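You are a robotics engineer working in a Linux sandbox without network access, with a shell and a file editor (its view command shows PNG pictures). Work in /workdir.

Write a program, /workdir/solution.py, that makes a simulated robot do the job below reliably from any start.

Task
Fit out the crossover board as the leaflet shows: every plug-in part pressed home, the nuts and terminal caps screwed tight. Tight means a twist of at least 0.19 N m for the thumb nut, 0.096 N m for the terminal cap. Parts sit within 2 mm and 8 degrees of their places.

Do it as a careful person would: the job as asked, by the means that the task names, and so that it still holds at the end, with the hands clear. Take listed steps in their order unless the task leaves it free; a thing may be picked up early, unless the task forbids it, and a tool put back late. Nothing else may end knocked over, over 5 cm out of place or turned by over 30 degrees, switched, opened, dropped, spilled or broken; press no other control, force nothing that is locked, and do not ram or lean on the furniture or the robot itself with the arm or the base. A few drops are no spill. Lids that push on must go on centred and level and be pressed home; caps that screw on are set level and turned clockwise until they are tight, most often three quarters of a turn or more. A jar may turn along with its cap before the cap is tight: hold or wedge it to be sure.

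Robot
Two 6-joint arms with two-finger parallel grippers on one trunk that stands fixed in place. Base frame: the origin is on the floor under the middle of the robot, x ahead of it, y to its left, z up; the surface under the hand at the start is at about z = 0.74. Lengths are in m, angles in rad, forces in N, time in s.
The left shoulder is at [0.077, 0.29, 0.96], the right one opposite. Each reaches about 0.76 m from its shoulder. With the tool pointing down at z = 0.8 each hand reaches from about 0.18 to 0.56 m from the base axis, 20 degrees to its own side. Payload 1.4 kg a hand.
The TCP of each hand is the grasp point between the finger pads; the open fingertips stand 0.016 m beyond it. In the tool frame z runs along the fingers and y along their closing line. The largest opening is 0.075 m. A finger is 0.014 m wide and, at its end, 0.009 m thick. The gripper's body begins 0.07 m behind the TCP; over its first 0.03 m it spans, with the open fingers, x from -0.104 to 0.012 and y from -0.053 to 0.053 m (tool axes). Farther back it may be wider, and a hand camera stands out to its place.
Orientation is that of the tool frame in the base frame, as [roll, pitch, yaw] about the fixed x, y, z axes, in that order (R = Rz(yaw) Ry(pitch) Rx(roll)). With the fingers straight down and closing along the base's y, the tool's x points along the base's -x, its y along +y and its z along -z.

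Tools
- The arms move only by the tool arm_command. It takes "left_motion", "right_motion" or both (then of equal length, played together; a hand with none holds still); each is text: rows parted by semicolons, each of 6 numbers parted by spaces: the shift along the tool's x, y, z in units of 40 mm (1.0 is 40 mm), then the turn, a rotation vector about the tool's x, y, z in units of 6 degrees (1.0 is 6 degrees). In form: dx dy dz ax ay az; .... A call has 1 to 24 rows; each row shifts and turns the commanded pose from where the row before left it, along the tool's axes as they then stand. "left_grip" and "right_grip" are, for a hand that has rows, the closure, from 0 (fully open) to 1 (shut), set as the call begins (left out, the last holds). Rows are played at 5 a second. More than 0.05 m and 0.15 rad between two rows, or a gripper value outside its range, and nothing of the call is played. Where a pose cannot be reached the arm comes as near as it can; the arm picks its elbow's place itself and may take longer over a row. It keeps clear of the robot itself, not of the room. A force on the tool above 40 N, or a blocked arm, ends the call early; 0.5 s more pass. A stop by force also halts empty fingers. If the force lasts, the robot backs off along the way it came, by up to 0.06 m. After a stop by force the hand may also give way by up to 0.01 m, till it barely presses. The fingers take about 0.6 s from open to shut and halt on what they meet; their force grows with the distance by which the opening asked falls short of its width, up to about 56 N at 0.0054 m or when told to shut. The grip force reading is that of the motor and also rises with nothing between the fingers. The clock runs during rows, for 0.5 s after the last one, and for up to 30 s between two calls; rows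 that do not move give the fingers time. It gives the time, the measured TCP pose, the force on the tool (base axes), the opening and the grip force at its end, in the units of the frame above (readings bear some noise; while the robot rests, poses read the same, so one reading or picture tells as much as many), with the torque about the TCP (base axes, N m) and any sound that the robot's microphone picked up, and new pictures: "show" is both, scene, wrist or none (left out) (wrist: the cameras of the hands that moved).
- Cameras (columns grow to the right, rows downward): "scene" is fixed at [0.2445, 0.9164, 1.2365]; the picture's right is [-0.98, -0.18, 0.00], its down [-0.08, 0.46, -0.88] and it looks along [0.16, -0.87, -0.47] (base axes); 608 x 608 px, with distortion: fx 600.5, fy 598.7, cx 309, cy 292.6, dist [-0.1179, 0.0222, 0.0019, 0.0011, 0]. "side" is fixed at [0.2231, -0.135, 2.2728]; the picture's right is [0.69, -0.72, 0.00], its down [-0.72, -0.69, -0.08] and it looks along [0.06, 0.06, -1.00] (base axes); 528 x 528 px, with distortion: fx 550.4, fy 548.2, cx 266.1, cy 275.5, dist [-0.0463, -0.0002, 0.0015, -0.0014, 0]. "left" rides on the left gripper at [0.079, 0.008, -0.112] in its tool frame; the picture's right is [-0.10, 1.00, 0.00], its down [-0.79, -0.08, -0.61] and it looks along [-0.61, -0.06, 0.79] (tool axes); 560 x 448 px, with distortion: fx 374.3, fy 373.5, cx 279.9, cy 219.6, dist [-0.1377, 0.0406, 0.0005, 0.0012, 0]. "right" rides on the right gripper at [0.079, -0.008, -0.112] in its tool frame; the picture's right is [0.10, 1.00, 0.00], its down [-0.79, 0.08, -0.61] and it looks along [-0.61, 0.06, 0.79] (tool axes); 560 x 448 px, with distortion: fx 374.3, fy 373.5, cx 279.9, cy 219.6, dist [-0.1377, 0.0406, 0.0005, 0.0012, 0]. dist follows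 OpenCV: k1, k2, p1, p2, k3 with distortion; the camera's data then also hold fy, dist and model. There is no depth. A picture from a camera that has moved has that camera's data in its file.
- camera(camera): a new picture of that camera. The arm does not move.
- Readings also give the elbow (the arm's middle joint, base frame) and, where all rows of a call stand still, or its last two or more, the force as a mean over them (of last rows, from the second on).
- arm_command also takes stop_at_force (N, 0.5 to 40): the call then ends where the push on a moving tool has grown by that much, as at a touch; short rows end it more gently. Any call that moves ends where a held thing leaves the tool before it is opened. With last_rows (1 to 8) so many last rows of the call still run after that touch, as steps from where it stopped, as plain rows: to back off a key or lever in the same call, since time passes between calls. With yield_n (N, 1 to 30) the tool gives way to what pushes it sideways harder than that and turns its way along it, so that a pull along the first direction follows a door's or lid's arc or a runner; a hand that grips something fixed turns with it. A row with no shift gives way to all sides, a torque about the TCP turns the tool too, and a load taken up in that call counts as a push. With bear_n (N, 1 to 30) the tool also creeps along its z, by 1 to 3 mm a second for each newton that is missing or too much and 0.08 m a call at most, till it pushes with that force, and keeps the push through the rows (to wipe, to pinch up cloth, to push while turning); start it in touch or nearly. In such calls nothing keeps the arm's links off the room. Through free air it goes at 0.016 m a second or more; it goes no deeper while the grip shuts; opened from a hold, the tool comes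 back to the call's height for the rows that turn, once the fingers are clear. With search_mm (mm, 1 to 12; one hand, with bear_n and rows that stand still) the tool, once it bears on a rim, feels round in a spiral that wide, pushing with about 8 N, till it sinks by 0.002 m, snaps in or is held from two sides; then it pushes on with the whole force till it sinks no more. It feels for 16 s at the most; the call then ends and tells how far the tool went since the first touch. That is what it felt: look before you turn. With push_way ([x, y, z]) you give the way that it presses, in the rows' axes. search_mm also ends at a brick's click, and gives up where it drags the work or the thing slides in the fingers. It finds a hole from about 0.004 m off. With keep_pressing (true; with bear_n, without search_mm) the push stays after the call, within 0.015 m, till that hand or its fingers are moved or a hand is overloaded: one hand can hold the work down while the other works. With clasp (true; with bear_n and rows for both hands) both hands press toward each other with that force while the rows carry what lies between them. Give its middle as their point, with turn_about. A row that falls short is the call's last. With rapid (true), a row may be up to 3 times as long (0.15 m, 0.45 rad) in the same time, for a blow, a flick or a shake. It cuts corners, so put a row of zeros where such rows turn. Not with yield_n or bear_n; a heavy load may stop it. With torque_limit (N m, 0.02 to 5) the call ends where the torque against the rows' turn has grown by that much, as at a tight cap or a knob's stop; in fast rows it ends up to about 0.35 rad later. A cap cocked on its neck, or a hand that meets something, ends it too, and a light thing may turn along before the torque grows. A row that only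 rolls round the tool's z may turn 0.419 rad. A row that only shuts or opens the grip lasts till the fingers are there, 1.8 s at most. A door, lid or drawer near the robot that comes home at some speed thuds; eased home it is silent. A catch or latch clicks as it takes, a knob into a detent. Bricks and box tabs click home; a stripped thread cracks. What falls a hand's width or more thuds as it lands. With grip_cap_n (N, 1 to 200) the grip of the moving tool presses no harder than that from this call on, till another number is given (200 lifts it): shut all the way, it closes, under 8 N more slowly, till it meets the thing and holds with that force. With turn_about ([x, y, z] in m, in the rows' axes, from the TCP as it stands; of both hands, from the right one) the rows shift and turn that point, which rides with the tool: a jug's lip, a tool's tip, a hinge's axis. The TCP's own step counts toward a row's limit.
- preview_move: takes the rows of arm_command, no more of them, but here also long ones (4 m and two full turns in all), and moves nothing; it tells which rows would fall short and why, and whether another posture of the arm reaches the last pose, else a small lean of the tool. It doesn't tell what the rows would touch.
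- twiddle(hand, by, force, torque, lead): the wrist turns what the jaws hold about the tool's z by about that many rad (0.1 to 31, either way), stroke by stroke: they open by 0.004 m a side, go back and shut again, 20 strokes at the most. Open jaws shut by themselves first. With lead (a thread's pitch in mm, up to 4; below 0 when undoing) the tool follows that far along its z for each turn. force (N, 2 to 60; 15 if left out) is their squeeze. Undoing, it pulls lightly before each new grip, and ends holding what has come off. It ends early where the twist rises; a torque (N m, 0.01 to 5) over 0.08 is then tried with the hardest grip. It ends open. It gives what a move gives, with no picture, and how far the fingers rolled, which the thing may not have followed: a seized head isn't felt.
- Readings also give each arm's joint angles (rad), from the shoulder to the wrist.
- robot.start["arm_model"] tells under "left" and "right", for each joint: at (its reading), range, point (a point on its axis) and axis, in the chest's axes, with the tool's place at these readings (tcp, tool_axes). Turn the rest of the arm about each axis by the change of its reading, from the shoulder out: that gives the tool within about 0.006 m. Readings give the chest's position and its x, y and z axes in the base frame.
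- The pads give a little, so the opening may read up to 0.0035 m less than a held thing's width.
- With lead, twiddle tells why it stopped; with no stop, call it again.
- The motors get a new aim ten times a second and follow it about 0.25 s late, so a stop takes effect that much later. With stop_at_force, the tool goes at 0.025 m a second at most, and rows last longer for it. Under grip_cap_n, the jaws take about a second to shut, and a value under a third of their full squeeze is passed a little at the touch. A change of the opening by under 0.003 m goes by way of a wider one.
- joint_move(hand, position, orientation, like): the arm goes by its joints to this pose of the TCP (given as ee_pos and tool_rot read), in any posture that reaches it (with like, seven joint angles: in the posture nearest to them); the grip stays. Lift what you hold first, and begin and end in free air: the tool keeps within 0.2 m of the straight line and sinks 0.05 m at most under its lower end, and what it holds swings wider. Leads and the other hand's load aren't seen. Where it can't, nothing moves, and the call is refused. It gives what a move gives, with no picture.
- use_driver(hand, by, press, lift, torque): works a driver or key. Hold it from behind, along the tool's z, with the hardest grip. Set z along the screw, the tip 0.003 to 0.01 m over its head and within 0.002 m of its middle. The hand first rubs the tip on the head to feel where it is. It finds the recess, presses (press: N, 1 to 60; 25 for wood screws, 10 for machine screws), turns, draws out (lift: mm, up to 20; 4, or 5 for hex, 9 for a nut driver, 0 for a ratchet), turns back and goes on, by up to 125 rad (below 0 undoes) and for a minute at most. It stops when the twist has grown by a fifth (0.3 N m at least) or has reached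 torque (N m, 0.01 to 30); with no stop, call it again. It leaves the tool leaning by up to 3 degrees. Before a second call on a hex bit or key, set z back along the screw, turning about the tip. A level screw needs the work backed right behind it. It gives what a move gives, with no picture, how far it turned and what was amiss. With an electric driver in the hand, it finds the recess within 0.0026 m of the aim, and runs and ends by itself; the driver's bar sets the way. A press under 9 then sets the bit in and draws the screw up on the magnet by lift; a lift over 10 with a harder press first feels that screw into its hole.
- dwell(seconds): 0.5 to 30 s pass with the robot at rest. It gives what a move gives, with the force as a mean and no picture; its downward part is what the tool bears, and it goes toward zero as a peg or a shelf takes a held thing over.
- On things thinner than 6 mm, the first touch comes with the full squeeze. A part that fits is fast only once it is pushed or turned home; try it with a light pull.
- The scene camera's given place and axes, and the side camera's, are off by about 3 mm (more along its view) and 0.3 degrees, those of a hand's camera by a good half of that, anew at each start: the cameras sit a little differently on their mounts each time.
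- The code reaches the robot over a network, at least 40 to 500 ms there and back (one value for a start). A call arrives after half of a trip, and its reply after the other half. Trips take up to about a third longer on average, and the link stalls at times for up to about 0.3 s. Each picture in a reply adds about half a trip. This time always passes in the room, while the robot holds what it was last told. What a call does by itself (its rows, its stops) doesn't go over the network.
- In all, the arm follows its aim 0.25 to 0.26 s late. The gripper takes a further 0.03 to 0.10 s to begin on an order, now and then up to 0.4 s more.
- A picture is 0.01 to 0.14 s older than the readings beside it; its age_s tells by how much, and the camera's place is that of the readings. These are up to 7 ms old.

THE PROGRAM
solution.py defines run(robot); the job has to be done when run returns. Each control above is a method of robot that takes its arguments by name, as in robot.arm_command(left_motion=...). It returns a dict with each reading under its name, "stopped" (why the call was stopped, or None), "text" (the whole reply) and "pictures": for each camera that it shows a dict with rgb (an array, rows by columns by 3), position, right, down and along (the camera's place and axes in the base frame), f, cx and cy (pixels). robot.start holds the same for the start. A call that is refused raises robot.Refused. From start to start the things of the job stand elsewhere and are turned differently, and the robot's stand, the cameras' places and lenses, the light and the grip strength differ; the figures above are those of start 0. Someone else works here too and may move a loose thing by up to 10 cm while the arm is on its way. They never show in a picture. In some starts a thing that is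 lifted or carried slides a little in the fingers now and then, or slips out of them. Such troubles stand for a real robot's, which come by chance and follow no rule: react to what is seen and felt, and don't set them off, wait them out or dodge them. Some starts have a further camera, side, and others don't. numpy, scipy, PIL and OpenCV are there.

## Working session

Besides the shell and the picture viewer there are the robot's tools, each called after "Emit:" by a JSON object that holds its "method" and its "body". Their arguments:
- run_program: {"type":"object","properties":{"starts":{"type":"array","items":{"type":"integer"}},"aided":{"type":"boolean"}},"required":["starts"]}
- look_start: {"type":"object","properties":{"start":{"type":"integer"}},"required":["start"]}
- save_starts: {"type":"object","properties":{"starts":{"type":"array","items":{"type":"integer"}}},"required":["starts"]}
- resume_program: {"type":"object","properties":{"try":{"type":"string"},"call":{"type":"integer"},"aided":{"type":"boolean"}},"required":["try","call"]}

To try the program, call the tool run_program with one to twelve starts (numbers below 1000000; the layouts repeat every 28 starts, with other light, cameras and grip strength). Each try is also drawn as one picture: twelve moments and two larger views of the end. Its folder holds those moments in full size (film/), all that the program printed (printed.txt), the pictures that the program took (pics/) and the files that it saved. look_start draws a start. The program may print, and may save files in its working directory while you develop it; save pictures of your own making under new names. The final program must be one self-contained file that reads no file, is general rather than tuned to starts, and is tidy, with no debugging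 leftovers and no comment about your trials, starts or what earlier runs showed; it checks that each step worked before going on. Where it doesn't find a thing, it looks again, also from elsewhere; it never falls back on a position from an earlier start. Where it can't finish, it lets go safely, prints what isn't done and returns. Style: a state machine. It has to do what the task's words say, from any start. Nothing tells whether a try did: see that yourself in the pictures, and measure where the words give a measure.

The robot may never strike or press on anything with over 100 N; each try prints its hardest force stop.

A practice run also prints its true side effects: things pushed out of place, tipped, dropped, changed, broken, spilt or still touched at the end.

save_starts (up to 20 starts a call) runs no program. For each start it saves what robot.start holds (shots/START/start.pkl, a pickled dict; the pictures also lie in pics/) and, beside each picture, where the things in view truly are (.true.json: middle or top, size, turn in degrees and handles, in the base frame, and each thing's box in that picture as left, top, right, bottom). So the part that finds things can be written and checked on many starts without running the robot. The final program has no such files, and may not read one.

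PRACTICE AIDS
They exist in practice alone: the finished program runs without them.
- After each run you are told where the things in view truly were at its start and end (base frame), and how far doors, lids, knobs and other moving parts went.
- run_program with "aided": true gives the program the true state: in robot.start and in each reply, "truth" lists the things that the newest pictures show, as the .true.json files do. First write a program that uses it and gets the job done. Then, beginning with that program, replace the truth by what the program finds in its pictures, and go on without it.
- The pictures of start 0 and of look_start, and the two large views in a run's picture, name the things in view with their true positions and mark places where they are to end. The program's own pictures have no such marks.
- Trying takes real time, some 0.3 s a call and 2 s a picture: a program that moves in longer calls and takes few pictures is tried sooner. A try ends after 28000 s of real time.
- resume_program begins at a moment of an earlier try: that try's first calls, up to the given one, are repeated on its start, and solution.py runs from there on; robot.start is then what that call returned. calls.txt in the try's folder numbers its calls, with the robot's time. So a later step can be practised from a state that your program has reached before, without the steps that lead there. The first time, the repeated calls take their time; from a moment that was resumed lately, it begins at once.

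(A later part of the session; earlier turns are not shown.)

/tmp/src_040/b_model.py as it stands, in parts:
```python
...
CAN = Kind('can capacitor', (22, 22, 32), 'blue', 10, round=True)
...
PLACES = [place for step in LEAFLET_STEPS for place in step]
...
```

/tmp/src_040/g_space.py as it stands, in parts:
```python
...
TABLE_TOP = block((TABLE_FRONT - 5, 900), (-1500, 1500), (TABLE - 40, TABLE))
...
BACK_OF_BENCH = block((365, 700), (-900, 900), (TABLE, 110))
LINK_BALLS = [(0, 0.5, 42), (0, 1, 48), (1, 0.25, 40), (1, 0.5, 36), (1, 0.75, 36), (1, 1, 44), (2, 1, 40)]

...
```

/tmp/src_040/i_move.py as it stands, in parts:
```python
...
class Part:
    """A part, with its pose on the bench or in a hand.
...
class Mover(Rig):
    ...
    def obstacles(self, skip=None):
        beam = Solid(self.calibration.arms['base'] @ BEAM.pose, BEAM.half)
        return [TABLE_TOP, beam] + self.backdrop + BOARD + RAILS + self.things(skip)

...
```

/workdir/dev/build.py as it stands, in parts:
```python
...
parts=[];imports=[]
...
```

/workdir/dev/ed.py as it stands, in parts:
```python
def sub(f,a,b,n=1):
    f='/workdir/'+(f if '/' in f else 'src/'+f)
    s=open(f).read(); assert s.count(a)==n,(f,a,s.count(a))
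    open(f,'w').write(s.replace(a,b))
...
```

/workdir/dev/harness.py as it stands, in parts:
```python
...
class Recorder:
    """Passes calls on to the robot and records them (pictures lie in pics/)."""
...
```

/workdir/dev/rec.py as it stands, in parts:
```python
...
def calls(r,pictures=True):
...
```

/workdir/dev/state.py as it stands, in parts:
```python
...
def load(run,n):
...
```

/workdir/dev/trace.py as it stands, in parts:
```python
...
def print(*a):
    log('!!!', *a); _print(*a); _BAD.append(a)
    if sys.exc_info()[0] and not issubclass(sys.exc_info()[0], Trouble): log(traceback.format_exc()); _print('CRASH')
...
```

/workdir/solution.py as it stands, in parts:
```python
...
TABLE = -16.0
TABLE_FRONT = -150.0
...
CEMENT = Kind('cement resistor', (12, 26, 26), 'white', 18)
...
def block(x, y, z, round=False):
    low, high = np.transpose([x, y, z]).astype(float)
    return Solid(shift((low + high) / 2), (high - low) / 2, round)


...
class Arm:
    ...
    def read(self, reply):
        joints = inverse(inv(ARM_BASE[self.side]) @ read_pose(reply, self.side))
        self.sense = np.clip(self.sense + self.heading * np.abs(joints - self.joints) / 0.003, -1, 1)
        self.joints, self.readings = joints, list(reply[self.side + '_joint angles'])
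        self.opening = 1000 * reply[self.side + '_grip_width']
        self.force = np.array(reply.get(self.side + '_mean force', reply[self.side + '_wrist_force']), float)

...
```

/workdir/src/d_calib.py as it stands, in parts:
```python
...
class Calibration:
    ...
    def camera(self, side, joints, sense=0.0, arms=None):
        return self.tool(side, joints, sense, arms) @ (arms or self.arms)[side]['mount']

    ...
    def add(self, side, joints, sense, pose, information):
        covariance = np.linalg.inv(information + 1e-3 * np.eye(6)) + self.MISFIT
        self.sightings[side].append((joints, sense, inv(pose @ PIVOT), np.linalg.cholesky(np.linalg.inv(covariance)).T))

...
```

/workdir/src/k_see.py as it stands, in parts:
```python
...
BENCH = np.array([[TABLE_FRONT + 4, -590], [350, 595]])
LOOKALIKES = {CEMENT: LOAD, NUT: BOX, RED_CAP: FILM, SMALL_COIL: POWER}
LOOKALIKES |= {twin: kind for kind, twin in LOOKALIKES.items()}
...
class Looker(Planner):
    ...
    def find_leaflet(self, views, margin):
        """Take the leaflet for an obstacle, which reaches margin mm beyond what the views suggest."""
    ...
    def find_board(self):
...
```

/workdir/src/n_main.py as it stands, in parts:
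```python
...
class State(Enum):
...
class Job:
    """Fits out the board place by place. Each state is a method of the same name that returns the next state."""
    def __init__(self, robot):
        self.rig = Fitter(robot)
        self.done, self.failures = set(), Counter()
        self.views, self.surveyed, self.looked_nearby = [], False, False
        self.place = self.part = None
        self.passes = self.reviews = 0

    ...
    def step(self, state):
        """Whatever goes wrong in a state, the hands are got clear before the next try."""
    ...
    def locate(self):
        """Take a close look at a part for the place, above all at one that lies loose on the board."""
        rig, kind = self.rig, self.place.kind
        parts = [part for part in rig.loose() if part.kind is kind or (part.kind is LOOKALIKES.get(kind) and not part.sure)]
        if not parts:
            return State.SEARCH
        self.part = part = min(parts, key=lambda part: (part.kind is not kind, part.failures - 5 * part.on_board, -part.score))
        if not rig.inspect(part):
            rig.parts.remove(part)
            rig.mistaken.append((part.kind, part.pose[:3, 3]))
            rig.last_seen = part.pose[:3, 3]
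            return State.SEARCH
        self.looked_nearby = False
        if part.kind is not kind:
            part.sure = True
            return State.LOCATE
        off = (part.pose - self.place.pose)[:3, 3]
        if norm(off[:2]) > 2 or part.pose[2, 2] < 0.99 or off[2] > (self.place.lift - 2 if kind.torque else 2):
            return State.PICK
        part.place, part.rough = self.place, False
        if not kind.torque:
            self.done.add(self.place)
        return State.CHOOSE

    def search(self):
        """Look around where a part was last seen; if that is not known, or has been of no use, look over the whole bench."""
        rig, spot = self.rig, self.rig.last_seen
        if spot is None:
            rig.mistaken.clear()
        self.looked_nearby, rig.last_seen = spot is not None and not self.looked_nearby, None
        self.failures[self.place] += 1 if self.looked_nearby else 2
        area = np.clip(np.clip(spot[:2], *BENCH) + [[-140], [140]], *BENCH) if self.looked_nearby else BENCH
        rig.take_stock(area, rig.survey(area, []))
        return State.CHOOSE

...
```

View /workdir/dev/t.png

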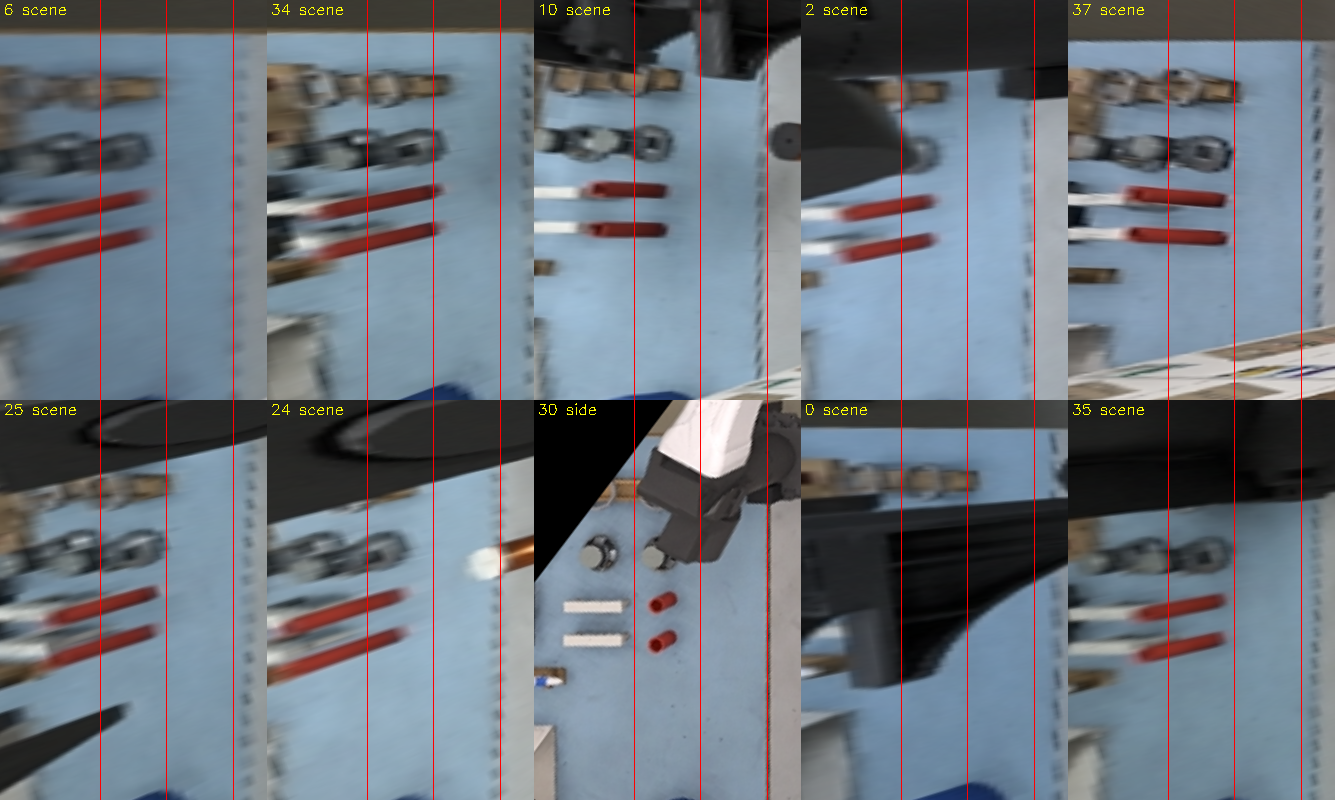

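```bash
cd /workdir; cp -r src /tmp/src_043; cp solution.py /tmp/solution_043.py; python - <<'E'
import sys;sys.path.insert(0,'dev')
from ed import sub
sub('g_space.py','''LINK_BALLS = [''','''NEIGHBOURS_KIT = block((TABLE_FRONT, 365), (-1200, -725), (TABLE, 35))
LINK_BALLS = [''')
sub('i_move.py','return [TABLE_TOP, beam] + self.backdrop','return [TABLE_TOP, beam, NEIGHBOURS_KIT] + self.backdrop')
sub('k_see.py','''LOOKALIKES = {CEMENT''','''EDGE_OF_NEXT_BENCH = np.array([[TABLE_FRONT + 4, -715], [350, -540]])
LOOKALIKES = {CEMENT''')
sub('n_main.py','''        """Look around where a part was last seen; if that is not known, or has been of no use, look over the whole bench."""''',
'''        """Look around where a part was last seen; if that is not known, or has been of no use, look over the whole bench,
        and every third time where it may have rolled onto the next one."""''')
sub('n_main.py','''        self.failures[self.place] += 1 if self.looked_nearby else 2
        area = np.clip(np.clip(spot[:2], *BENCH) + [[-140], [140]], *BENCH) if self.looked_nearby else BENCH
''','''        if self.looked_nearby:
            self.failures[self.place] += 1
            area = np.clip(np.clip(spot[:2], *BENCH) + [[-140], [140]], *BENCH)
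        else:
            self.failures[self.place] += 2
            self.sweeps += 1
            area = BENCH if self.sweeps % 3 else EDGE_OF_NEXT_BENCH
''')
sub('n_main.py','''        self.looked_nearby = False
        if part.kind''','''        self.looked_nearby, self.sweeps = False, 0
        if part.kind''')
sub('n_main.py','self.passes = self.reviews = 0','self.passes = self.sweeps = self.reviews = 0')
E
python dev/build.py dev/harness.py dev/trace.py; grep -n "left the tool" runs/043_start165/calls.txt | head; sed -n '1,3p' runs/043_start165/calls.txt | cut -c1-200
```

```text
3153 lines
1 0.2 s camera
2 4.5 s arm_command
3 4.7 s camera
```

Emit:
{"method": "run_program", "body": {"starts": [165], "aided": true}}

```text
start 165: the program ran to its end; ended at 2173 s after 854 calls; force stops 0; side effects: none; picture: runs/044_start165/film.png
truly, at the start (base frame, m): large coil middle [0.496, -0.132, 0.753], turned 136.0 degrees; medium coil middle [0.412, -0.342, 0.751], turned -138.0 degrees; small coil middle [0.449, -0.236, 0.749], turned -111.0 degrees; film capacitor middle [0.514, 0.387, 0.748], turned 136.0 degrees; box capacitor middle [0.278, 0.104, 0.746], turned -112.0 degrees; film capacitor middle [0.268, 0.174, 0.748], turned 37.0 degrees; can capacitor middle [0.418, 0.562, 0.751], turned -114.0 degrees; cement resistor middle [0.299, 0.268, 0.746], turned 98.0 degrees; power resistor middle [0.289, 0.398, 0.746], turned 12.0 degrees; cement resistor middle [0.557, 0.218, 0.746], turned 110.0 degrees; tweeter fuse middle [0.558, 0.291, 0.745], turned -15.0 degrees; link plug middle [0.548, 0.054, 0.746], turned -114.0 degrees; load plug middle [0.524, 0.499, 0.749], turned -154.0 degrees; thumb nut middle [0.31, -0.254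, 0.746], turned -12.0 degrees; thumb nut middle [0.356, -0.173, 0.746], turned 37.0 degrees; thumb nut middle [0.275, 0.001, 0.746], turned -12.0 degrees
truly, at the end (base frame, m): large coil middle [0.455, 0.175, 0.769], turned 127.0 degrees; medium coil middle [0.455, 0.09, 0.767], turned 117.0 degrees; small coil middle [0.454, 0.014, 0.765], turned -57.0 degrees; film capacitor middle [0.39, 0.085, 0.774], turned -90.0 degrees; box capacitor middle [0.39, 0.135, 0.771], turned -90.0 degrees; film capacitor middle [0.39, 0.185, 0.774], turned -90.0 degrees; can capacitor middle [0.39, 0.035, 0.777], turned -90.0 degrees; cement resistor middle [0.338, 0.185, 0.774], turned 90.0 degrees; power resistor middle [0.338, 0.136, 0.776], turned -90.0 degrees; cement resistor middle [0.338, 0.084, 0.775], turned -90.0 degrees; tweeter fuse middle [0.338, 0.03, 0.771], turned 90.0 degrees; link plug middle [0.39, -0.008, 0.772], turned -90.0 degrees; load plug middle [0.338, -0.035, 0.772], turned 90.0 degrees; thumb nut middle [0.455, 0.09, 0.784], turned 77.0 degrees; thumb nut middle [0.455, 0.175, 0.788], turned 130.0 degrees; thumb nut middle [0.455, 0.015, 0.78], turned 175.0 degrees
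FIT: the part has slipped out of the fingers
FIT: the cement resistor has moved in the fingers
FIT: the cement resistor does not go in
```

```bash
cd /workdir; grep -n -A42 "cement resistor has moved" runs/044_start165/log.txt | cut -c1-160; grep "seen" runs/044_start165/log.txt | tail -18 | cut -c1-140
```

```text
457:!!! FIT: the cement resistor has moved in the fingers
458-#721 t1900 cpu60 RECOVER 
459-#722 t1902 cpu60 EXAMINE 
460-    refit #724 0.67 [-0.2, -0.0, -0.1, 1.1, -0.1, 0.1]
461-      hold 0.61   [-0.2, 0.0, -0.0, 0.1, -0.0, 0.0] TRUE [-1.0, 1.2, 1.9] yaw -1 tilt 76 vs 76
462-    refit #724 0.72 [0.3, 0.0, 0.3, 5.8, -0.1, -0.2]
463-    refit #724 0.67 [-0.0, 0.0, 0.0, 0.2, 0.1, 0.2]
464-      hold 0.64   [-0.1, -0.0, 0.0, 0.1, -0.0, 0.0] TRUE [-1.1, 1.7, 2.1] yaw 8 tilt 76 vs 72
465-      top [2.8, 0.0, -2.0, -0.8]
466-    examined [-0.3, 0.1, 0.3, 6.0, -0.1, 0.1]
467-#724 t1908 cpu60 DECIDE 
468-#724 t1908 cpu60 FIT 
469-    refit #726 0.75 [0.0, 0.8, 2.8, 3.0, -0.0, -0.2]
470-      hold 0.7   [-0.2, -0.1, 0.1, 0.0, -0.0, 0.0] TRUE [-0.6, 1.4, -0.6] yaw 0 tilt 5 vs 0
471-    hover right learned True trim [0.3, -0.1, -0.2, 0.0, 0.1, -0.0] tool z [0.0, 0.3, -0.95]
472-    touch #727 aim [0.0, 0.0, 0.0] got [0.2, 0.7, -0.2] z 9.2 TRUE [-1.2, 2.2, -0.3] yaw 0 tilt 5 vs 0
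473-      press False [-0.9, 3.5, -0.2] z 2.1 TRUE [-1.4, 3.0, -0.2] yaw 0 tilt 5 vs 1
474-    touch #730 aim [-0.1, -0.9, -0.3] got [-0.8, 2.8, -0.3] z 2.9 TRUE [-1.2, 2.4, -0.0] yaw 0 tilt 4 vs 1
475-!!! FIT: the cement resistor does not go in
476-#730 t1924 cpu61 RECOVER 
477-#732 t1928 cpu61 EXAMINE 
478-    refit #734 0.68 [0.1, 3.1, -2.0, 5.2, 0.2, -0.1]
479-      hold 0.6   [-0.1, 0.0, -0.0, 0.1, -0.0, 0.0] TRUE [-1.1, 2.1, 1.5] yaw 6 tilt 68 vs 63
480-    refit #734 0.78 [0.0, 0.2, 0.1, -0.5, -0.0, 0.1]
481-      top [3.9, 0.0, -1.5, -0.5]
482-    examined [-0.1, 0.0, -0.0, 0.1, -0.0, 0.0]
483-#734 t1932 cpu61 DECIDE 
484-#734 t1932 cpu61 FIT 
485-    refit #737 0.73 [0.3, 1.1, 1.7, -5.8, -0.0, -0.1]
486-      hold 0.67   [0.1, 0.1, -0.1, 0.1, -0.0, -0.0] TRUE [-1.0, 1.5, -0.2] yaw 0 tilt 5 vs 0
487-    hover right learned True trim [0.1, -0.1, -0.2, -0.0, 0.1, -0.0] tool z [0.0, 0.3, -0.95]
488-    touch #738 aim [0.0, 0.0, 0.0] got [0.1, 1.9, -0.0] z 8.2 TRUE [-0.3, 1.4, -0.3] yaw -0 tilt 5 vs 1
489-      press False [0.3, 2.6, 0.2] z 1.6 TRUE [-0.1, 2.1, 0.3] yaw -0 tilt 5 vs 1
490-    touch #742 aim [0.1, -1.0, 0.3] got [0.1, 2.4, 0.1] z 6.1 TRUE [-0.3, 1.9, -0.2] yaw -0 tilt 5 vs 1
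491-    touch #743 aim [0.1, -2.2, 0.3] got [0.2, -2.1, 0.4] z 9.1 TRUE [-0.2, 1.3, -0.2] yaw -0 tilt 5 vs 0
492-      press False [-0.4, -1.9, 0.3] z 9.4 TRUE [-0.7, 1.6, 0.5] yaw -0 tilt 5 vs 0
493-    touch #746 aim [0.1, -1.2, 0.3] got [-0.4, -0.4, 0.2] z 9.3 TRUE [-0.8, 2.0, 0.6] yaw -0 tilt 5 vs 0
494-      press False [-0.1, 0.1, 0.2] z 9.3 TRUE [-0.5, 2.5, 0.6] yaw -0 tilt 5 vs 0
495-    touch #749 aim [1.0, -0.5, -0.7] got [1.0, 0.2, -0.9] z 9.1 TRUE [-0.3, 1.7, -0.2] yaw -0 tilt 5 vs 0
496-      press False [0.5, 0.4, -0.9] z 9.4 TRUE [-0.9, 1.8, 0.5] yaw -0 tilt 5 vs 0
497-    touch #752 aim [-0.7, -0.7, 0.5] got [-0.1, -0.1, 0.6] z 8.8 TRUE [-0.5, 2.3, 0.1] yaw -1 tilt 5 vs 0
498-      press False [1.5, -0.5, 0.8] z 9.9 TRUE [0.1, 1.0, 0.0] yaw -1 tilt 5 vs 0
499-    touch #755 aim [-1.5, -0.4, 0.5] got [0.2, 0.6, 0.3] z 8.9 TRUE [-1.1, 2.1, -0.0] yaw -0 tilt 5 vs 0
    seen thumb  True 2 0.84 0.94 [0.3, 0.1, -0.3] h 0.0 TRUE [-0.3, 0.4, 0.4] yaw 40 tilt 0 vs 0
    seen large  True 2 0.77 0.92 [0.6, -0.3, -0.8] h 0.0 TRUE [-0.3, 0.4, 0.9] yaw 44 tilt 0 vs 0
    seen film c True 2 0.78 0.95 [0.2, -0.0, -0.4] h 0.0 TRUE [-0.3, 0.4, 1.4] yaw -0 tilt 0 vs 0
    seen box ca True 2 0.87 0.96 [0.1, -0.1, -0.6] h 0.0 TRUE [-0.3, 0.4, 0.9] yaw -0 tilt 0 vs 0
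    seen power  True 2 0.63 0.78 [-0.3, 1.2, -0.8] h 0.0 TRUE [-0.3, 1.4, 0.9] yaw -0 tilt 3 vs 0
    seen cement True 2 0.8 0.55 [0.3, -0.2, -0.6] h 0.0 TRUE [-0.3, 0.4, 0.9] yaw -0 tilt 1 vs 0
    seen thumb  True 2 0.74 0.94 [0.1, 0.1, -0.6] h 0.0 TRUE [-0.3, 0.4, 0.4] yaw -13 tilt 0 vs 0
    seen medium True 2 0.8 0.24 [-0.1, 0.6, -1.0] h 0.0 TRUE [-0.3, 0.4, 0.9] yaw -48 tilt 0 vs 0
    seen can ca True 2 0.9 0.26 [0.0, 0.0, -0.3] h 0.0 TRUE [-0.4, 0.4, 0.9] yaw -0 tilt 0 vs 0
    seen film c True 2 0.73 0.94 [0.8, 0.3, 0.6] h 0.0 TRUE [-0.3, 0.4, 1.4] yaw -0 tilt 2 vs 0
    seen tweete True 2 0.7 0.4 [-0.3, -0.0, -0.9] h 0.0 TRUE [-0.4, 0.4, 0.9] yaw -0 tilt 1 vs 0
    seen cement True 2 0.77 0.48 [-0.2, -1.2, -0.5] h 0.0 TRUE [-0.3, -0.6, 1.9] yaw -0 tilt 4 vs 0
    seen small  True 2 0.74 0.46 [-0.7, -0.5, -0.4] h 0.0 TRUE [-1.4, -0.6, 0.9] yaw -20 tilt 0 vs 0
    seen thumb  True 2 0.81 0.89 [0.1, 0.1, -0.3] h 0.0 TRUE [-0.4, 0.4, 0.4] yaw 85 tilt 0 vs 0
    seen link p True 2 0.81 0.74 [0.1, 0.3, -0.3] h 0.0 TRUE [-0.4, 0.4, 0.9] yaw -0 tilt 0 vs 0
    seen red te True 2 0.73 0.72 [-0.2, -0.1, 0.4] h 0.0 
    seen black  True 2 0.71 0.66 [-0.1, 0.1, 0.1] h 0.0 
    seen load p True 2 0.82 0.18 [-0.1, -0.1, -0.5] h 0.0 TRUE [-0.4, 0.4, 0.9] yaw -0 tilt 0 vs 0
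```

```bash
cd /workdir; python - <<'E'
import glob,pickle,collections
H=collections.Counter();W=[]
for d in sorted(glob.glob('runs/03[6-9]_start*')+glob.glob('runs/04[04]_start*')):
    f=open(d+'/calls.pkl','rb');L=[]
    while True:
        try: n,a,r=pickle.load(f)
        except EOFError: break
        if isinstance(r,dict) and r.get('truth'): L.append(r['truth'])
    last={}
    for T in L[-6:]:
        for t in T: last[(t['name'],round(t['centre'][1]*50))]=t
    for t in last.values():
        if t['centre'][2]>0.76 and 'coil' not in t['name'] and 'nut' not in t['name']:
            H[t['tilt']]+=1
            if t['tilt']>=4: W.append((d[5:],t['name'],t['tilt'],t['centre'][2]))
print(sorted(H.items()));print(*W,sep='\n')
E
cat > dev/resume_can.py <<'E'
def run(robot):
    robot.start['pictures'] = {c: robot.camera(camera=c)['pictures'][c] for c in ('left', 'right', 'scene')}
    job = Job(Recorder(robot)); rig = job.rig
    for place in PLACES:
        if place.kind is not CAN:
            part = Part(place.kind, place.pose); part.place = place; part.sure = True
            rig.parts.append(part); job.done.add(place)
    rig.find_leaflet(rig.find_board(), 10); job.surveyed = True; job.sweeps = 2
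    state = State.CHOOSE
    while state is not State.END: state = job.step(state)
E
python dev/build.py dev/harness.py dev/trace.py dev/resume_can.py; tail -2 runs/043_start165/calls.txt
```

```text
[(0, 320), (1, 219), (2, 21), (3, 3), (4, 2), (5, 1)]
('038_start136', 'cement resistor', 4, 0.775)
('038_start138', 'box capacitor', 5, 0.772)
('044_start165', 'cement resistor', 4, 0.775)
3165 lines
1493 3864.9 s dwell
1494 3869.9 s arm_command
```

Emit:
{"method": "resume_program", "body": {"try": "043_start165", "call": 1493, "aided": true}}

```text
start 165: the program ran to its end; ended at 5693 s after 755 calls; force stops 0; side effects: xo can on the floor; picture: runs/045_start165/film.png
truly, at the start (base frame, m): large coil middle [0.496, -0.132, 0.753], turned 136.0 degrees; medium coil middle [0.412, -0.342, 0.751], turned -138.0 degrees; small coil middle [0.449, -0.236, 0.749], turned -111.0 degrees; film capacitor middle [0.514, 0.387, 0.748], turned 136.0 degrees; box capacitor middle [0.278, 0.104, 0.746], turned -112.0 degrees; film capacitor middle [0.268, 0.174, 0.748], turned 37.0 degrees; can capacitor middle [0.418, 0.562, 0.751], turned -114.0 degrees; cement resistor middle [0.299, 0.268, 0.746], turned 98.0 degrees; power resistor middle [0.289, 0.398, 0.746], turned 12.0 degrees; cement resistor middle [0.557, 0.218, 0.746], turned 110.0 degrees; tweeter fuse middle [0.558, 0.291, 0.745], turned -15.0 degrees; link plug middle [0.548, 0.054, 0.746], turned -114.0 degrees; load plug middle [0.524, 0.499, 0.749], turned -154.0 degrees; thumb nut middle [0.31, -0.254, 0.746], turned -12.0 degrees; thumb nut middle [0.356, -0.173, 0.746], turned 37.0 degrees; thumb nut middle [0.275, 0.001, 0.746], turned -12.0 degrees
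truly, at the end (base frame, m): large coil middle [0.455, 0.174, 0.769], turned -149.0 degrees; medium coil middle [0.455, 0.089, 0.767], turned -123.0 degrees; small coil middle [0.454, 0.015, 0.765], turned -57.0 degrees; film capacitor middle [0.39, 0.085, 0.774], turned -90.0 degrees; box capacitor middle [0.39, 0.135, 0.771], turned 90.0 degrees; film capacitor middle [0.39, 0.185, 0.774], turned -90.0 degrees; can capacitor middle [0.474, 0.318, 0.011], turned 70.0 degrees; cement resistor middle [0.338, 0.185, 0.774], turned -90.0 degrees; power resistor middle [0.338, 0.135, 0.776], turned -90.0 degrees; cement resistor middle [0.338, 0.085, 0.774], turned -90.0 degrees; tweeter fuse middle [0.338, 0.03, 0.771], turned 90.0 degrees; link plug middle [0.39, -0.008, 0.772], turned -90.0 degrees; load plug middle [0.338, -0.035, 0.772], turned -90.0 degrees; thumb nut middle [0.455, 0.09, 0.784], turned 85.0 degrees; thumb nut middle [0.455, 0.175, 0.788], turned 151.0 degrees; thumb nut middle [0.455, 0.015, 0.78], turned 169.0 degrees
REVIEW: the film capacitor is not in its place
REVIEW: the box capacitor is not in its place
REVIEW: the power resistor is not in its place
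REVIEW: the load plug is not in its place
FIT: the film capacitor has moved in the fingers
Not done: the can capacitor at x = -10 mm, y = -35 mm on the board
```

```bash
cd /workdir; cut -c1-190 runs/045_start165/log.txt | head -150
```

```text
    short #13 right 8.4 [3.0, 5.0, -28.0, 13.0, 1.0, 4.0]
#15 t3883 cpu6 LOCATE can capacitor
#15 t3883 cpu6 SEARCH can capacitor
    stock 6 []
#23 t3908 cpu7 LOCATE can capacitor
#23 t3908 cpu7 SEARCH can capacitor
    stock 30 []
#60 t4000 cpu14 LOCATE can capacitor
#60 t4000 cpu14 SEARCH can capacitor
    short #85 right 7.6 [-1.0, 5.0, -15.0, 12.0, 3.0, 4.0]
    stock 30 []
#99 t4098 cpu21 LOCATE can capacitor
#99 t4098 cpu21 SEARCH can capacitor
    short #107 right 7.7 [1.0, 8.0, -8.0, 3.0, 9.0, -3.0]
    stock 6 []
#107 t4126 cpu22 LOCATE can capacitor
#107 t4126 cpu22 SEARCH can capacitor
    stock 30 []
#146 t4219 cpu29 LOCATE can capacitor
#146 t4219 cpu29 SEARCH can capacitor
    stock 30 []
#187 t4320 cpu35 REVIEW 
    seen large  True 2 0.79 0.91 [-0.1, -0.5, -0.9] h 0.0 TRUE [0.2, -0.8, 0.2] yaw -59 tilt 0 vs 0
    seen thumb  True 2 0.83 0.87 [0.1, 0.1, -0.1] h 0.0 TRUE [0.2, 0.2, -0.3] yaw 61 tilt 0 vs 0
    seen film c False 2 0.49 -0.07 [0.9, 0.8, -2.1] h 0.0 TRUE [-13.8, -3.9, -8.3] yaw 1 tilt 95 vs 0
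    seen film c False 3 0.39 0.03 [-0.2, -0.5, 0.3] h 0.0 TRUE [-13.9, -3.8, -8.2] yaw 1 tilt 95 vs 0
!!! REVIEW: the film capacitor is not in its place
    seen box ca False 2 0.8 0.94 [-0.1, 0.5, 6.3] h 0.0 TRUE [0.2, 1.2, 7.3] yaw 0 tilt 1 vs 0
    seen box ca False 3 0.78 0.84 [-0.2, 0.7, 6.4] h 0.0 TRUE [0.2, 1.2, 7.3] yaw 0 tilt 1 vs 0
!!! REVIEW: the box capacitor is not in its place
    seen cement True 2 0.78 0.32 [-0.1, -0.3, -0.5] h 0.0 TRUE [0.2, 0.1, 0.3] yaw 0 tilt 1 vs 0
    seen power  False 2 0.74 0.86 [-0.3, -0.1, 5.1] h 0.0 TRUE [0.2, 0.1, 6.3] yaw 0 tilt 1 vs 0
    seen power  False 3 0.77 0.94 [0.1, 0.3, 5.3] h 0.0 TRUE [0.3, 0.2, 6.3] yaw 0 tilt 1 vs 0
!!! REVIEW: the power resistor is not in its place
    seen medium True 2 0.78 0.27 [0.5, -0.1, -2.1] h 0.0 TRUE [0.3, -0.8, 0.3] yaw -33 tilt 0 vs 0
    seen thumb  True 2 0.78 0.9 [-0.2, -0.1, 0.3] h 0.0 TRUE [0.3, 0.2, -0.2] yaw -5 tilt 0 vs 0
    seen film c True 2 0.73 0.93 [0.0, 0.3, -0.5] h 0.0 TRUE [0.3, 0.2, 0.8] yaw 0 tilt 1 vs 0
    seen cement True 2 0.76 0.13 [-0.0, 0.1, -0.7] h 0.0 TRUE [0.3, 0.2, 0.3] yaw 0 tilt 1 vs 0
    seen tweete True 2 0.81 0.91 [0.1, -0.1, -0.5] h 0.0 TRUE [0.3, 0.2, 0.3] yaw 0 tilt 0 vs 0
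    seen small  True 2 0.76 0.42 [-0.8, -0.3, -0.3] h 0.0 TRUE [-0.6, 0.2, 0.4] yaw 33 tilt 0 vs 0
    seen thumb  True 2 0.81 0.9 [0.2, 0.0, -0.5] h 0.0 TRUE [0.4, 0.2, -0.1] yaw 79 tilt 0 vs 0
    seen red te True 2 0.74 0.68 [0.0, -0.1, -0.3] h 0.0 
    seen black  True 2 0.76 0.68 [0.1, 0.1, -0.0] h 0.0 
    seen link p True 2 0.79 0.75 [0.3, -0.2, -0.2] h 0.0 TRUE [0.4, 0.2, 0.4] yaw 0 tilt 1 vs 0
    seen load p False 2 0.43 0.23 [0.2, -0.1, 3.7] h 0.0 TRUE [1.4, -0.9, 7.4] yaw 0 tilt 3 vs 0
    seen load p False 3 0.43 0.45 [1.3, -0.1, -0.3] h 0.0 TRUE [1.4, -0.8, 7.4] yaw 0 tilt 3 vs 0
!!! REVIEW: the load plug is not in its place
#209 t4376 cpu39 LOCATE film capacitor
    measure film capacitor 2 True [-15.4, 112.9, 10.4] up [-1.0, 0.0, 0.0] score 1.1 rough 
    measure film capacitor 3 True [-28.3, 111.3, 8.0] up [-1.0, 0.01, -0.01] score 1.45  oriented
    measure box capacitor 3 True [-10.1, 65.6, 25.2] up [-0.02, 0.01, 1.0] score 1.71  
    measure power resistor 3 True [-62.1, 65.1, 29.1] up [0.0, 0.03, 1.0] score 1.6  
#213 t4386 cpu44 PICK 
    pick left closing [-0.0, -1.0, -0.0] z [0.98, -0.0, -0.18] at [-11.7, 0.0, 5.2] down -0.98
    refit #214 0.7 [-0.2, -0.1, -0.4, -1.0, 0.0, 0.0]
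    took #221 left [31.0, 31.0] 29.8
    refit #222 0.72 [-0.6, -0.2, -0.4, -0.2, 2.5, 0.2]
      hold 0.65   [-0.0, -0.1, -0.0, -0.0, -0.0, 0.0] TRUE [0.1, 0.9, 1.6] yaw 3 tilt 95 vs 91
#222 t4409 cpu46 DECIDE 
    pass closing [1.0, 0.0, 0.0] z [0.0, -0.57, -0.82] at [0.0, 7.9, 18.2]
    refit #225 0.69 [-0.1, -0.0, -0.3, -0.3, 1.6, 0.3]
      hold 0.63   [-0.1, 0.1, -0.1, -0.0, 0.1, 0.0] TRUE [0.3, 2.1, 1.4] yaw 3 tilt 85 vs 83
    refit #225 0.65 [-0.9, -0.3, 0.3, -0.1, 0.1, 0.3]
    took #234 right [16.0, 16.0] 14.6
    refit #236 0.68 [-0.7, -1.0, -0.7, -0.5, 0.3, 0.6]
      hold 0.47   [-0.2, 0.1, -0.2, -0.1, 0.0, 0.1] TRUE [0.4, 1.7, 0.5] yaw 2 tilt 84 vs 83
#236 t4432 cpu46 DECIDE 
#236 t4432 cpu46 FIT 
    refit #239 0.69 [0.2, 3.4, -1.4, 5.3, 0.2, -0.1]
      hold 0.46 MOVED UNSTEADY [0.2, 3.4, -1.4, 5.3, 0.2, -0.1] TRUE [1.1, 5.3, 2.1] yaw 0 tilt 4 vs 5
!!! FIT: the film capacitor has moved in the fingers
#239 t4438 cpu47 RECOVER 
#240 t4440 cpu47 EXAMINE 
    refit #243 0.65 [-0.5, -2.2, 2.2, -5.8, 0.1, 0.3]
      hold 0.43 MOVED UNSTEADY [-0.5, -2.2, 2.2, -5.8, 0.1, 0.3] TRUE [-0.1, 1.8, 1.0] yaw -0 tilt 31 vs 30
    refit #243 0.69 [-0.0, -0.9, -0.7, -0.8, 0.1, -0.1]
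    refit #243 0.75 [0.1, -0.6, 0.2, 0.3, 0.1, 0.0]
      hold 0.73   [0.0, -0.2, 0.4, 0.2, 0.0, 0.0] TRUE [0.1, 0.7, 0.8] yaw -0 tilt 31 vs 30
      top [4.0, -0.8]
    examined [-0.4, -3.3, 2.0, -6.4, 0.2, 0.3]
#243 t4447 cpu47 DECIDE 
#243 t4447 cpu47 FIT 
    refit #246 0.73 [-0.0, -0.7, -0.5, -0.5, 0.2, 0.1]
      hold 0.7   [-0.0, 0.0, -0.2, -0.2, 0.0, 0.0] TRUE [0.2, 0.5, -0.4] yaw -1 tilt 2 vs 0
    hover right learned True trim [-0.1, 0.0, 0.0, 0.0, 0.0, 0.1] tool z [-0.0, 0.55, -0.83]
    touch #247 aim [0.0, 0.0, 0.0] got [-0.8, 0.3, -0.1] z 6.7 TRUE [0.3, 1.5, 1.1] yaw -1 tilt 2 vs 0
    #248 ['heard: snap'] 
      press True [-0.2, 1.9, 0.3] z -0.6 TRUE [-0.0, 2.2, 1.4] yaw -0 tilt 2 vs 0
    release right off [0.5, -1.7, -0.5] tool x [-0.0, -0.84, -0.55] z [-0.01, 0.55, -0.84]
    seen film c True 1 0.81 0.81 [-0.3, 0.1, -0.2] h 0.0 TRUE [0.1, 0.3, 0.9] yaw 0 tilt 1 vs 0
#252 t4467 cpu48 LOCATE box capacitor
    measure box capacitor 2 True [-10.5, 64.7, 5.6] up [-1.0, 0.0, 0.0] score 1.04 rough 
    measure box capacitor 3 True [-10.1, 65.8, 25.3] up [-0.02, -0.02, 1.0] score 1.6  
#258 t4480 cpu49 PICK 
    pick left closing [-1.0, 0.0, -0.0] z [0.0, 0.02, -1.0] at [-0.0, -3.1, 5.6] down -1.0
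    refit #260 0.73 [-0.3, -0.1, 0.0, 0.2, 0.0, -0.2]
    took #269 left [13.0, 13.0] 11.7
    refit #270 0.78 [-0.2, 0.6, -0.1, 1.8, -0.0, -0.1]
      hold 0.65   [-0.3, 0.1, 0.1, 0.1, -0.0, -0.1] TRUE [0.1, -0.1, 1.0] yaw 0 tilt 1 vs 1
#270 t4503 cpu51 EXAMINE 
    refit #273 0.72 [0.1, 0.7, -0.1, 2.6, 0.0, 0.1]
      hold 0.61   [0.0, 0.0, 0.0, 0.1, 0.0, 0.0] TRUE [0.7, 0.4, 1.3] yaw 1 tilt 44 vs 44
    refit #273 0.69 [0.5, -1.1, -1.8, 2.8, -0.1, 0.1]
      top [-2.0, -1.5]
    refit #275 0.82 [0.0, 0.5, 0.1, -1.6, 0.0, 0.0]
      hold 0.66   [-0.1, 0.2, 0.1, 0.1, 0.0, -0.0] TRUE [0.9, 0.7, 0.5] yaw 1 tilt 52 vs 52
    refit #275 0.77 [-0.7, 0.2, -0.2, -0.5, 0.1, -0.3]
      top [1.0, -0.8]
    refit #277 0.73 [0.2, 0.4, -0.2, 2.5, 0.0, 0.1]
      hold 0.66   [0.2, 0.3, 0.2, -0.2, 0.0, 0.0] TRUE [0.7, -0.4, 0.7] yaw 1 tilt 71 vs 71
    refit #277 0.7 [-0.8, 0.2, 0.4, -0.1, -0.1, -0.4]
      top [1.6, -1.0]
    examined [0.1, 0.5, 0.4, 0.1, 0.0, 0.0]
#277 t4518 cpu52 DECIDE 
#277 t4518 cpu53 FIT 
    refit #280 0.78 [-0.0, 0.0, -0.5, 1.7, -0.0, -0.0]
      hold 0.69   [-0.1, -0.4, -0.3, 0.1, -0.0, -0.0] TRUE [0.4, -0.9, 0.4] yaw 0 tilt 1 vs 0
    hover left learned True trim [-0.3, -0.4, -0.1, 0.1, 0.0, -0.0] tool z [-0.0, -0.02, -1.0]
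    touch #281 aim [0.0, 0.0, 0.0] got [-0.0, -0.7, 0.1] z 5.8 TRUE [0.1, -0.5, 0.7] yaw -0 tilt 1 vs 0
    #282 ['heard: snap'] 
      press True [0.7, 0.4, 0.0] z -0.6 TRUE [0.8, 0.7, 1.1] yaw -0 tilt 0 vs 0
    release left off [-0.3, -0.1, -0.4] tool x [-0.0, 1.0, -0.02] z [0.0, -0.02, -1.0]
    seen box ca True 1 0.8 0.88 [0.2, 0.2, 0.7] h 0.0 TRUE [0.1, 0.2, 0.5] yaw 0 tilt 0 vs 0
#286 t4538 cpu53 LOCATE can capacitor
#286 t4538 cpu53 SEARCH can capacitor
    stock 30 [('power ', [-66.0, 62.0], 1.7), ('load p', [-59.0, -102.0], 1.4)]
#326 t4634 cpu58 LOCATE can capacitor
#326 t4634 cpu58 SEARCH can capacitor
    stock 30 [('power ', [-66.0, 67.0], 2.1), ('load p', [-55.0, -95.0], 1.5)]
#371 t4742 cpu64 LOCATE can capacitor
#371 t4742 cpu64 SEARCH can capacitor
    stock 6 []
#378 t4763 cpu65 LOCATE can capacitor
#378 t4763 cpu65 SEARCH can capacitor
    stock 30 [('power ', [-74.0, 59.0], 2.1), ('load p', [-54.0, -95.0], 1.6)]
#421 t4870 cpu71 LOCATE can capacitor
#421 t4870 cpu71 SEARCH can capacitor
    stock 30 [('load p', [-63.0, -98.0], 1.5)]
#460 t4966 cpu76 LOCATE can capacitor
#460 t4966 cpu76 SEARCH can capacitor
    stock 5 []
#466 t4985 cpu77 LOCATE power resistor
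#466 t4985 cpu77 SEARCH power resistor
    stock 30 [('power ', [-64.0, 59.0], 1.5), ('load p', [-64.0, -105.0], 1.6)]
#508 t5085 cpu83 LOCATE power resistor
    measure power resistor 2 True [-64.7, 57.8, 15.3] up [0.02, -0.01, 1.0] score 1.19 rough 
    measure power resistor 3 True [-61.8, 65.5, 29.3] up [0.02, 0.01, 1.0] score 1.73  
#511 t5098 cpu84 PICK 
    pick left closing [1.0, 0.0, 0.0] z [0.0, -0.01, -1.0] at [0.0, -2.9, 9.0] down -1.0
    refit #513 0.77 [-0.0, -0.2, 0.1, -0.1, 0.2, 1.2]
```

```bash
cd /workdir && python dev/build.py && wc solution.py && diff /tmp/solution_043.py solution.py; python -c "import ast;ast.parse(open('solution.py').read());print('ok')"; grep -n -i "truth\|open(\|pickle\|imwrite" solution.py | head
```

```text
2990 lines
  2990  19560 156153 solution.py
1155a1156
> NEIGHBOURS_KIT = block((TABLE_FRONT, 365), (-1200, -725), (TABLE, 35))
1566c1567
<         return [TABLE_TOP, beam] + self.backdrop + BOARD + RAILS + self.things(skip)
---
>         return [TABLE_TOP, beam, NEIGHBOURS_KIT] + self.backdrop + BOARD + RAILS + self.things(skip)
2075a2077
> EDGE_OF_NEXT_BENCH = np.array([[TABLE_FRONT + 4, -715], [350, -540]])
2802c2804
<         self.passes = self.reviews = 0
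---
>         self.passes = self.sweeps = self.reviews = 0
2854c2856
<         self.looked_nearby = False
---
>         self.looked_nearby, self.sweeps = False, 0
2867c2869,2870
<         """Look around where a part was last seen; if that is not known, or has been of no use, look over the whole bench."""
---
>         """Look around where a part was last seen; if that is not known, or has been of no use, look over the whole bench,
>         and every third time where it may have rolled onto the next one."""
2872,2873c2875,2881
<         self.failures[self.place] += 1 if self.looked_nearby else 2
<         area = np.clip(np.clip(spot[:2], *BENCH) + [[-140], [140]], *BENCH) if self.looked_nearby else BENCH
---
>         if self.looked_nearby:
>             self.failures[self.place] += 1
>             area = np.clip(np.clip(spot[:2], *BENCH) + [[-140], [140]], *BENCH)
>         else:
>             self.failures[self.place] += 2
>             self.sweeps += 1
>             area = BENCH if self.sweeps % 3 else EDGE_OF_NEXT_BENCH
ok
2940:            self.reopen(self.part)
2963:                    self.reopen(part)
2967:    def reopen(self, part):
```

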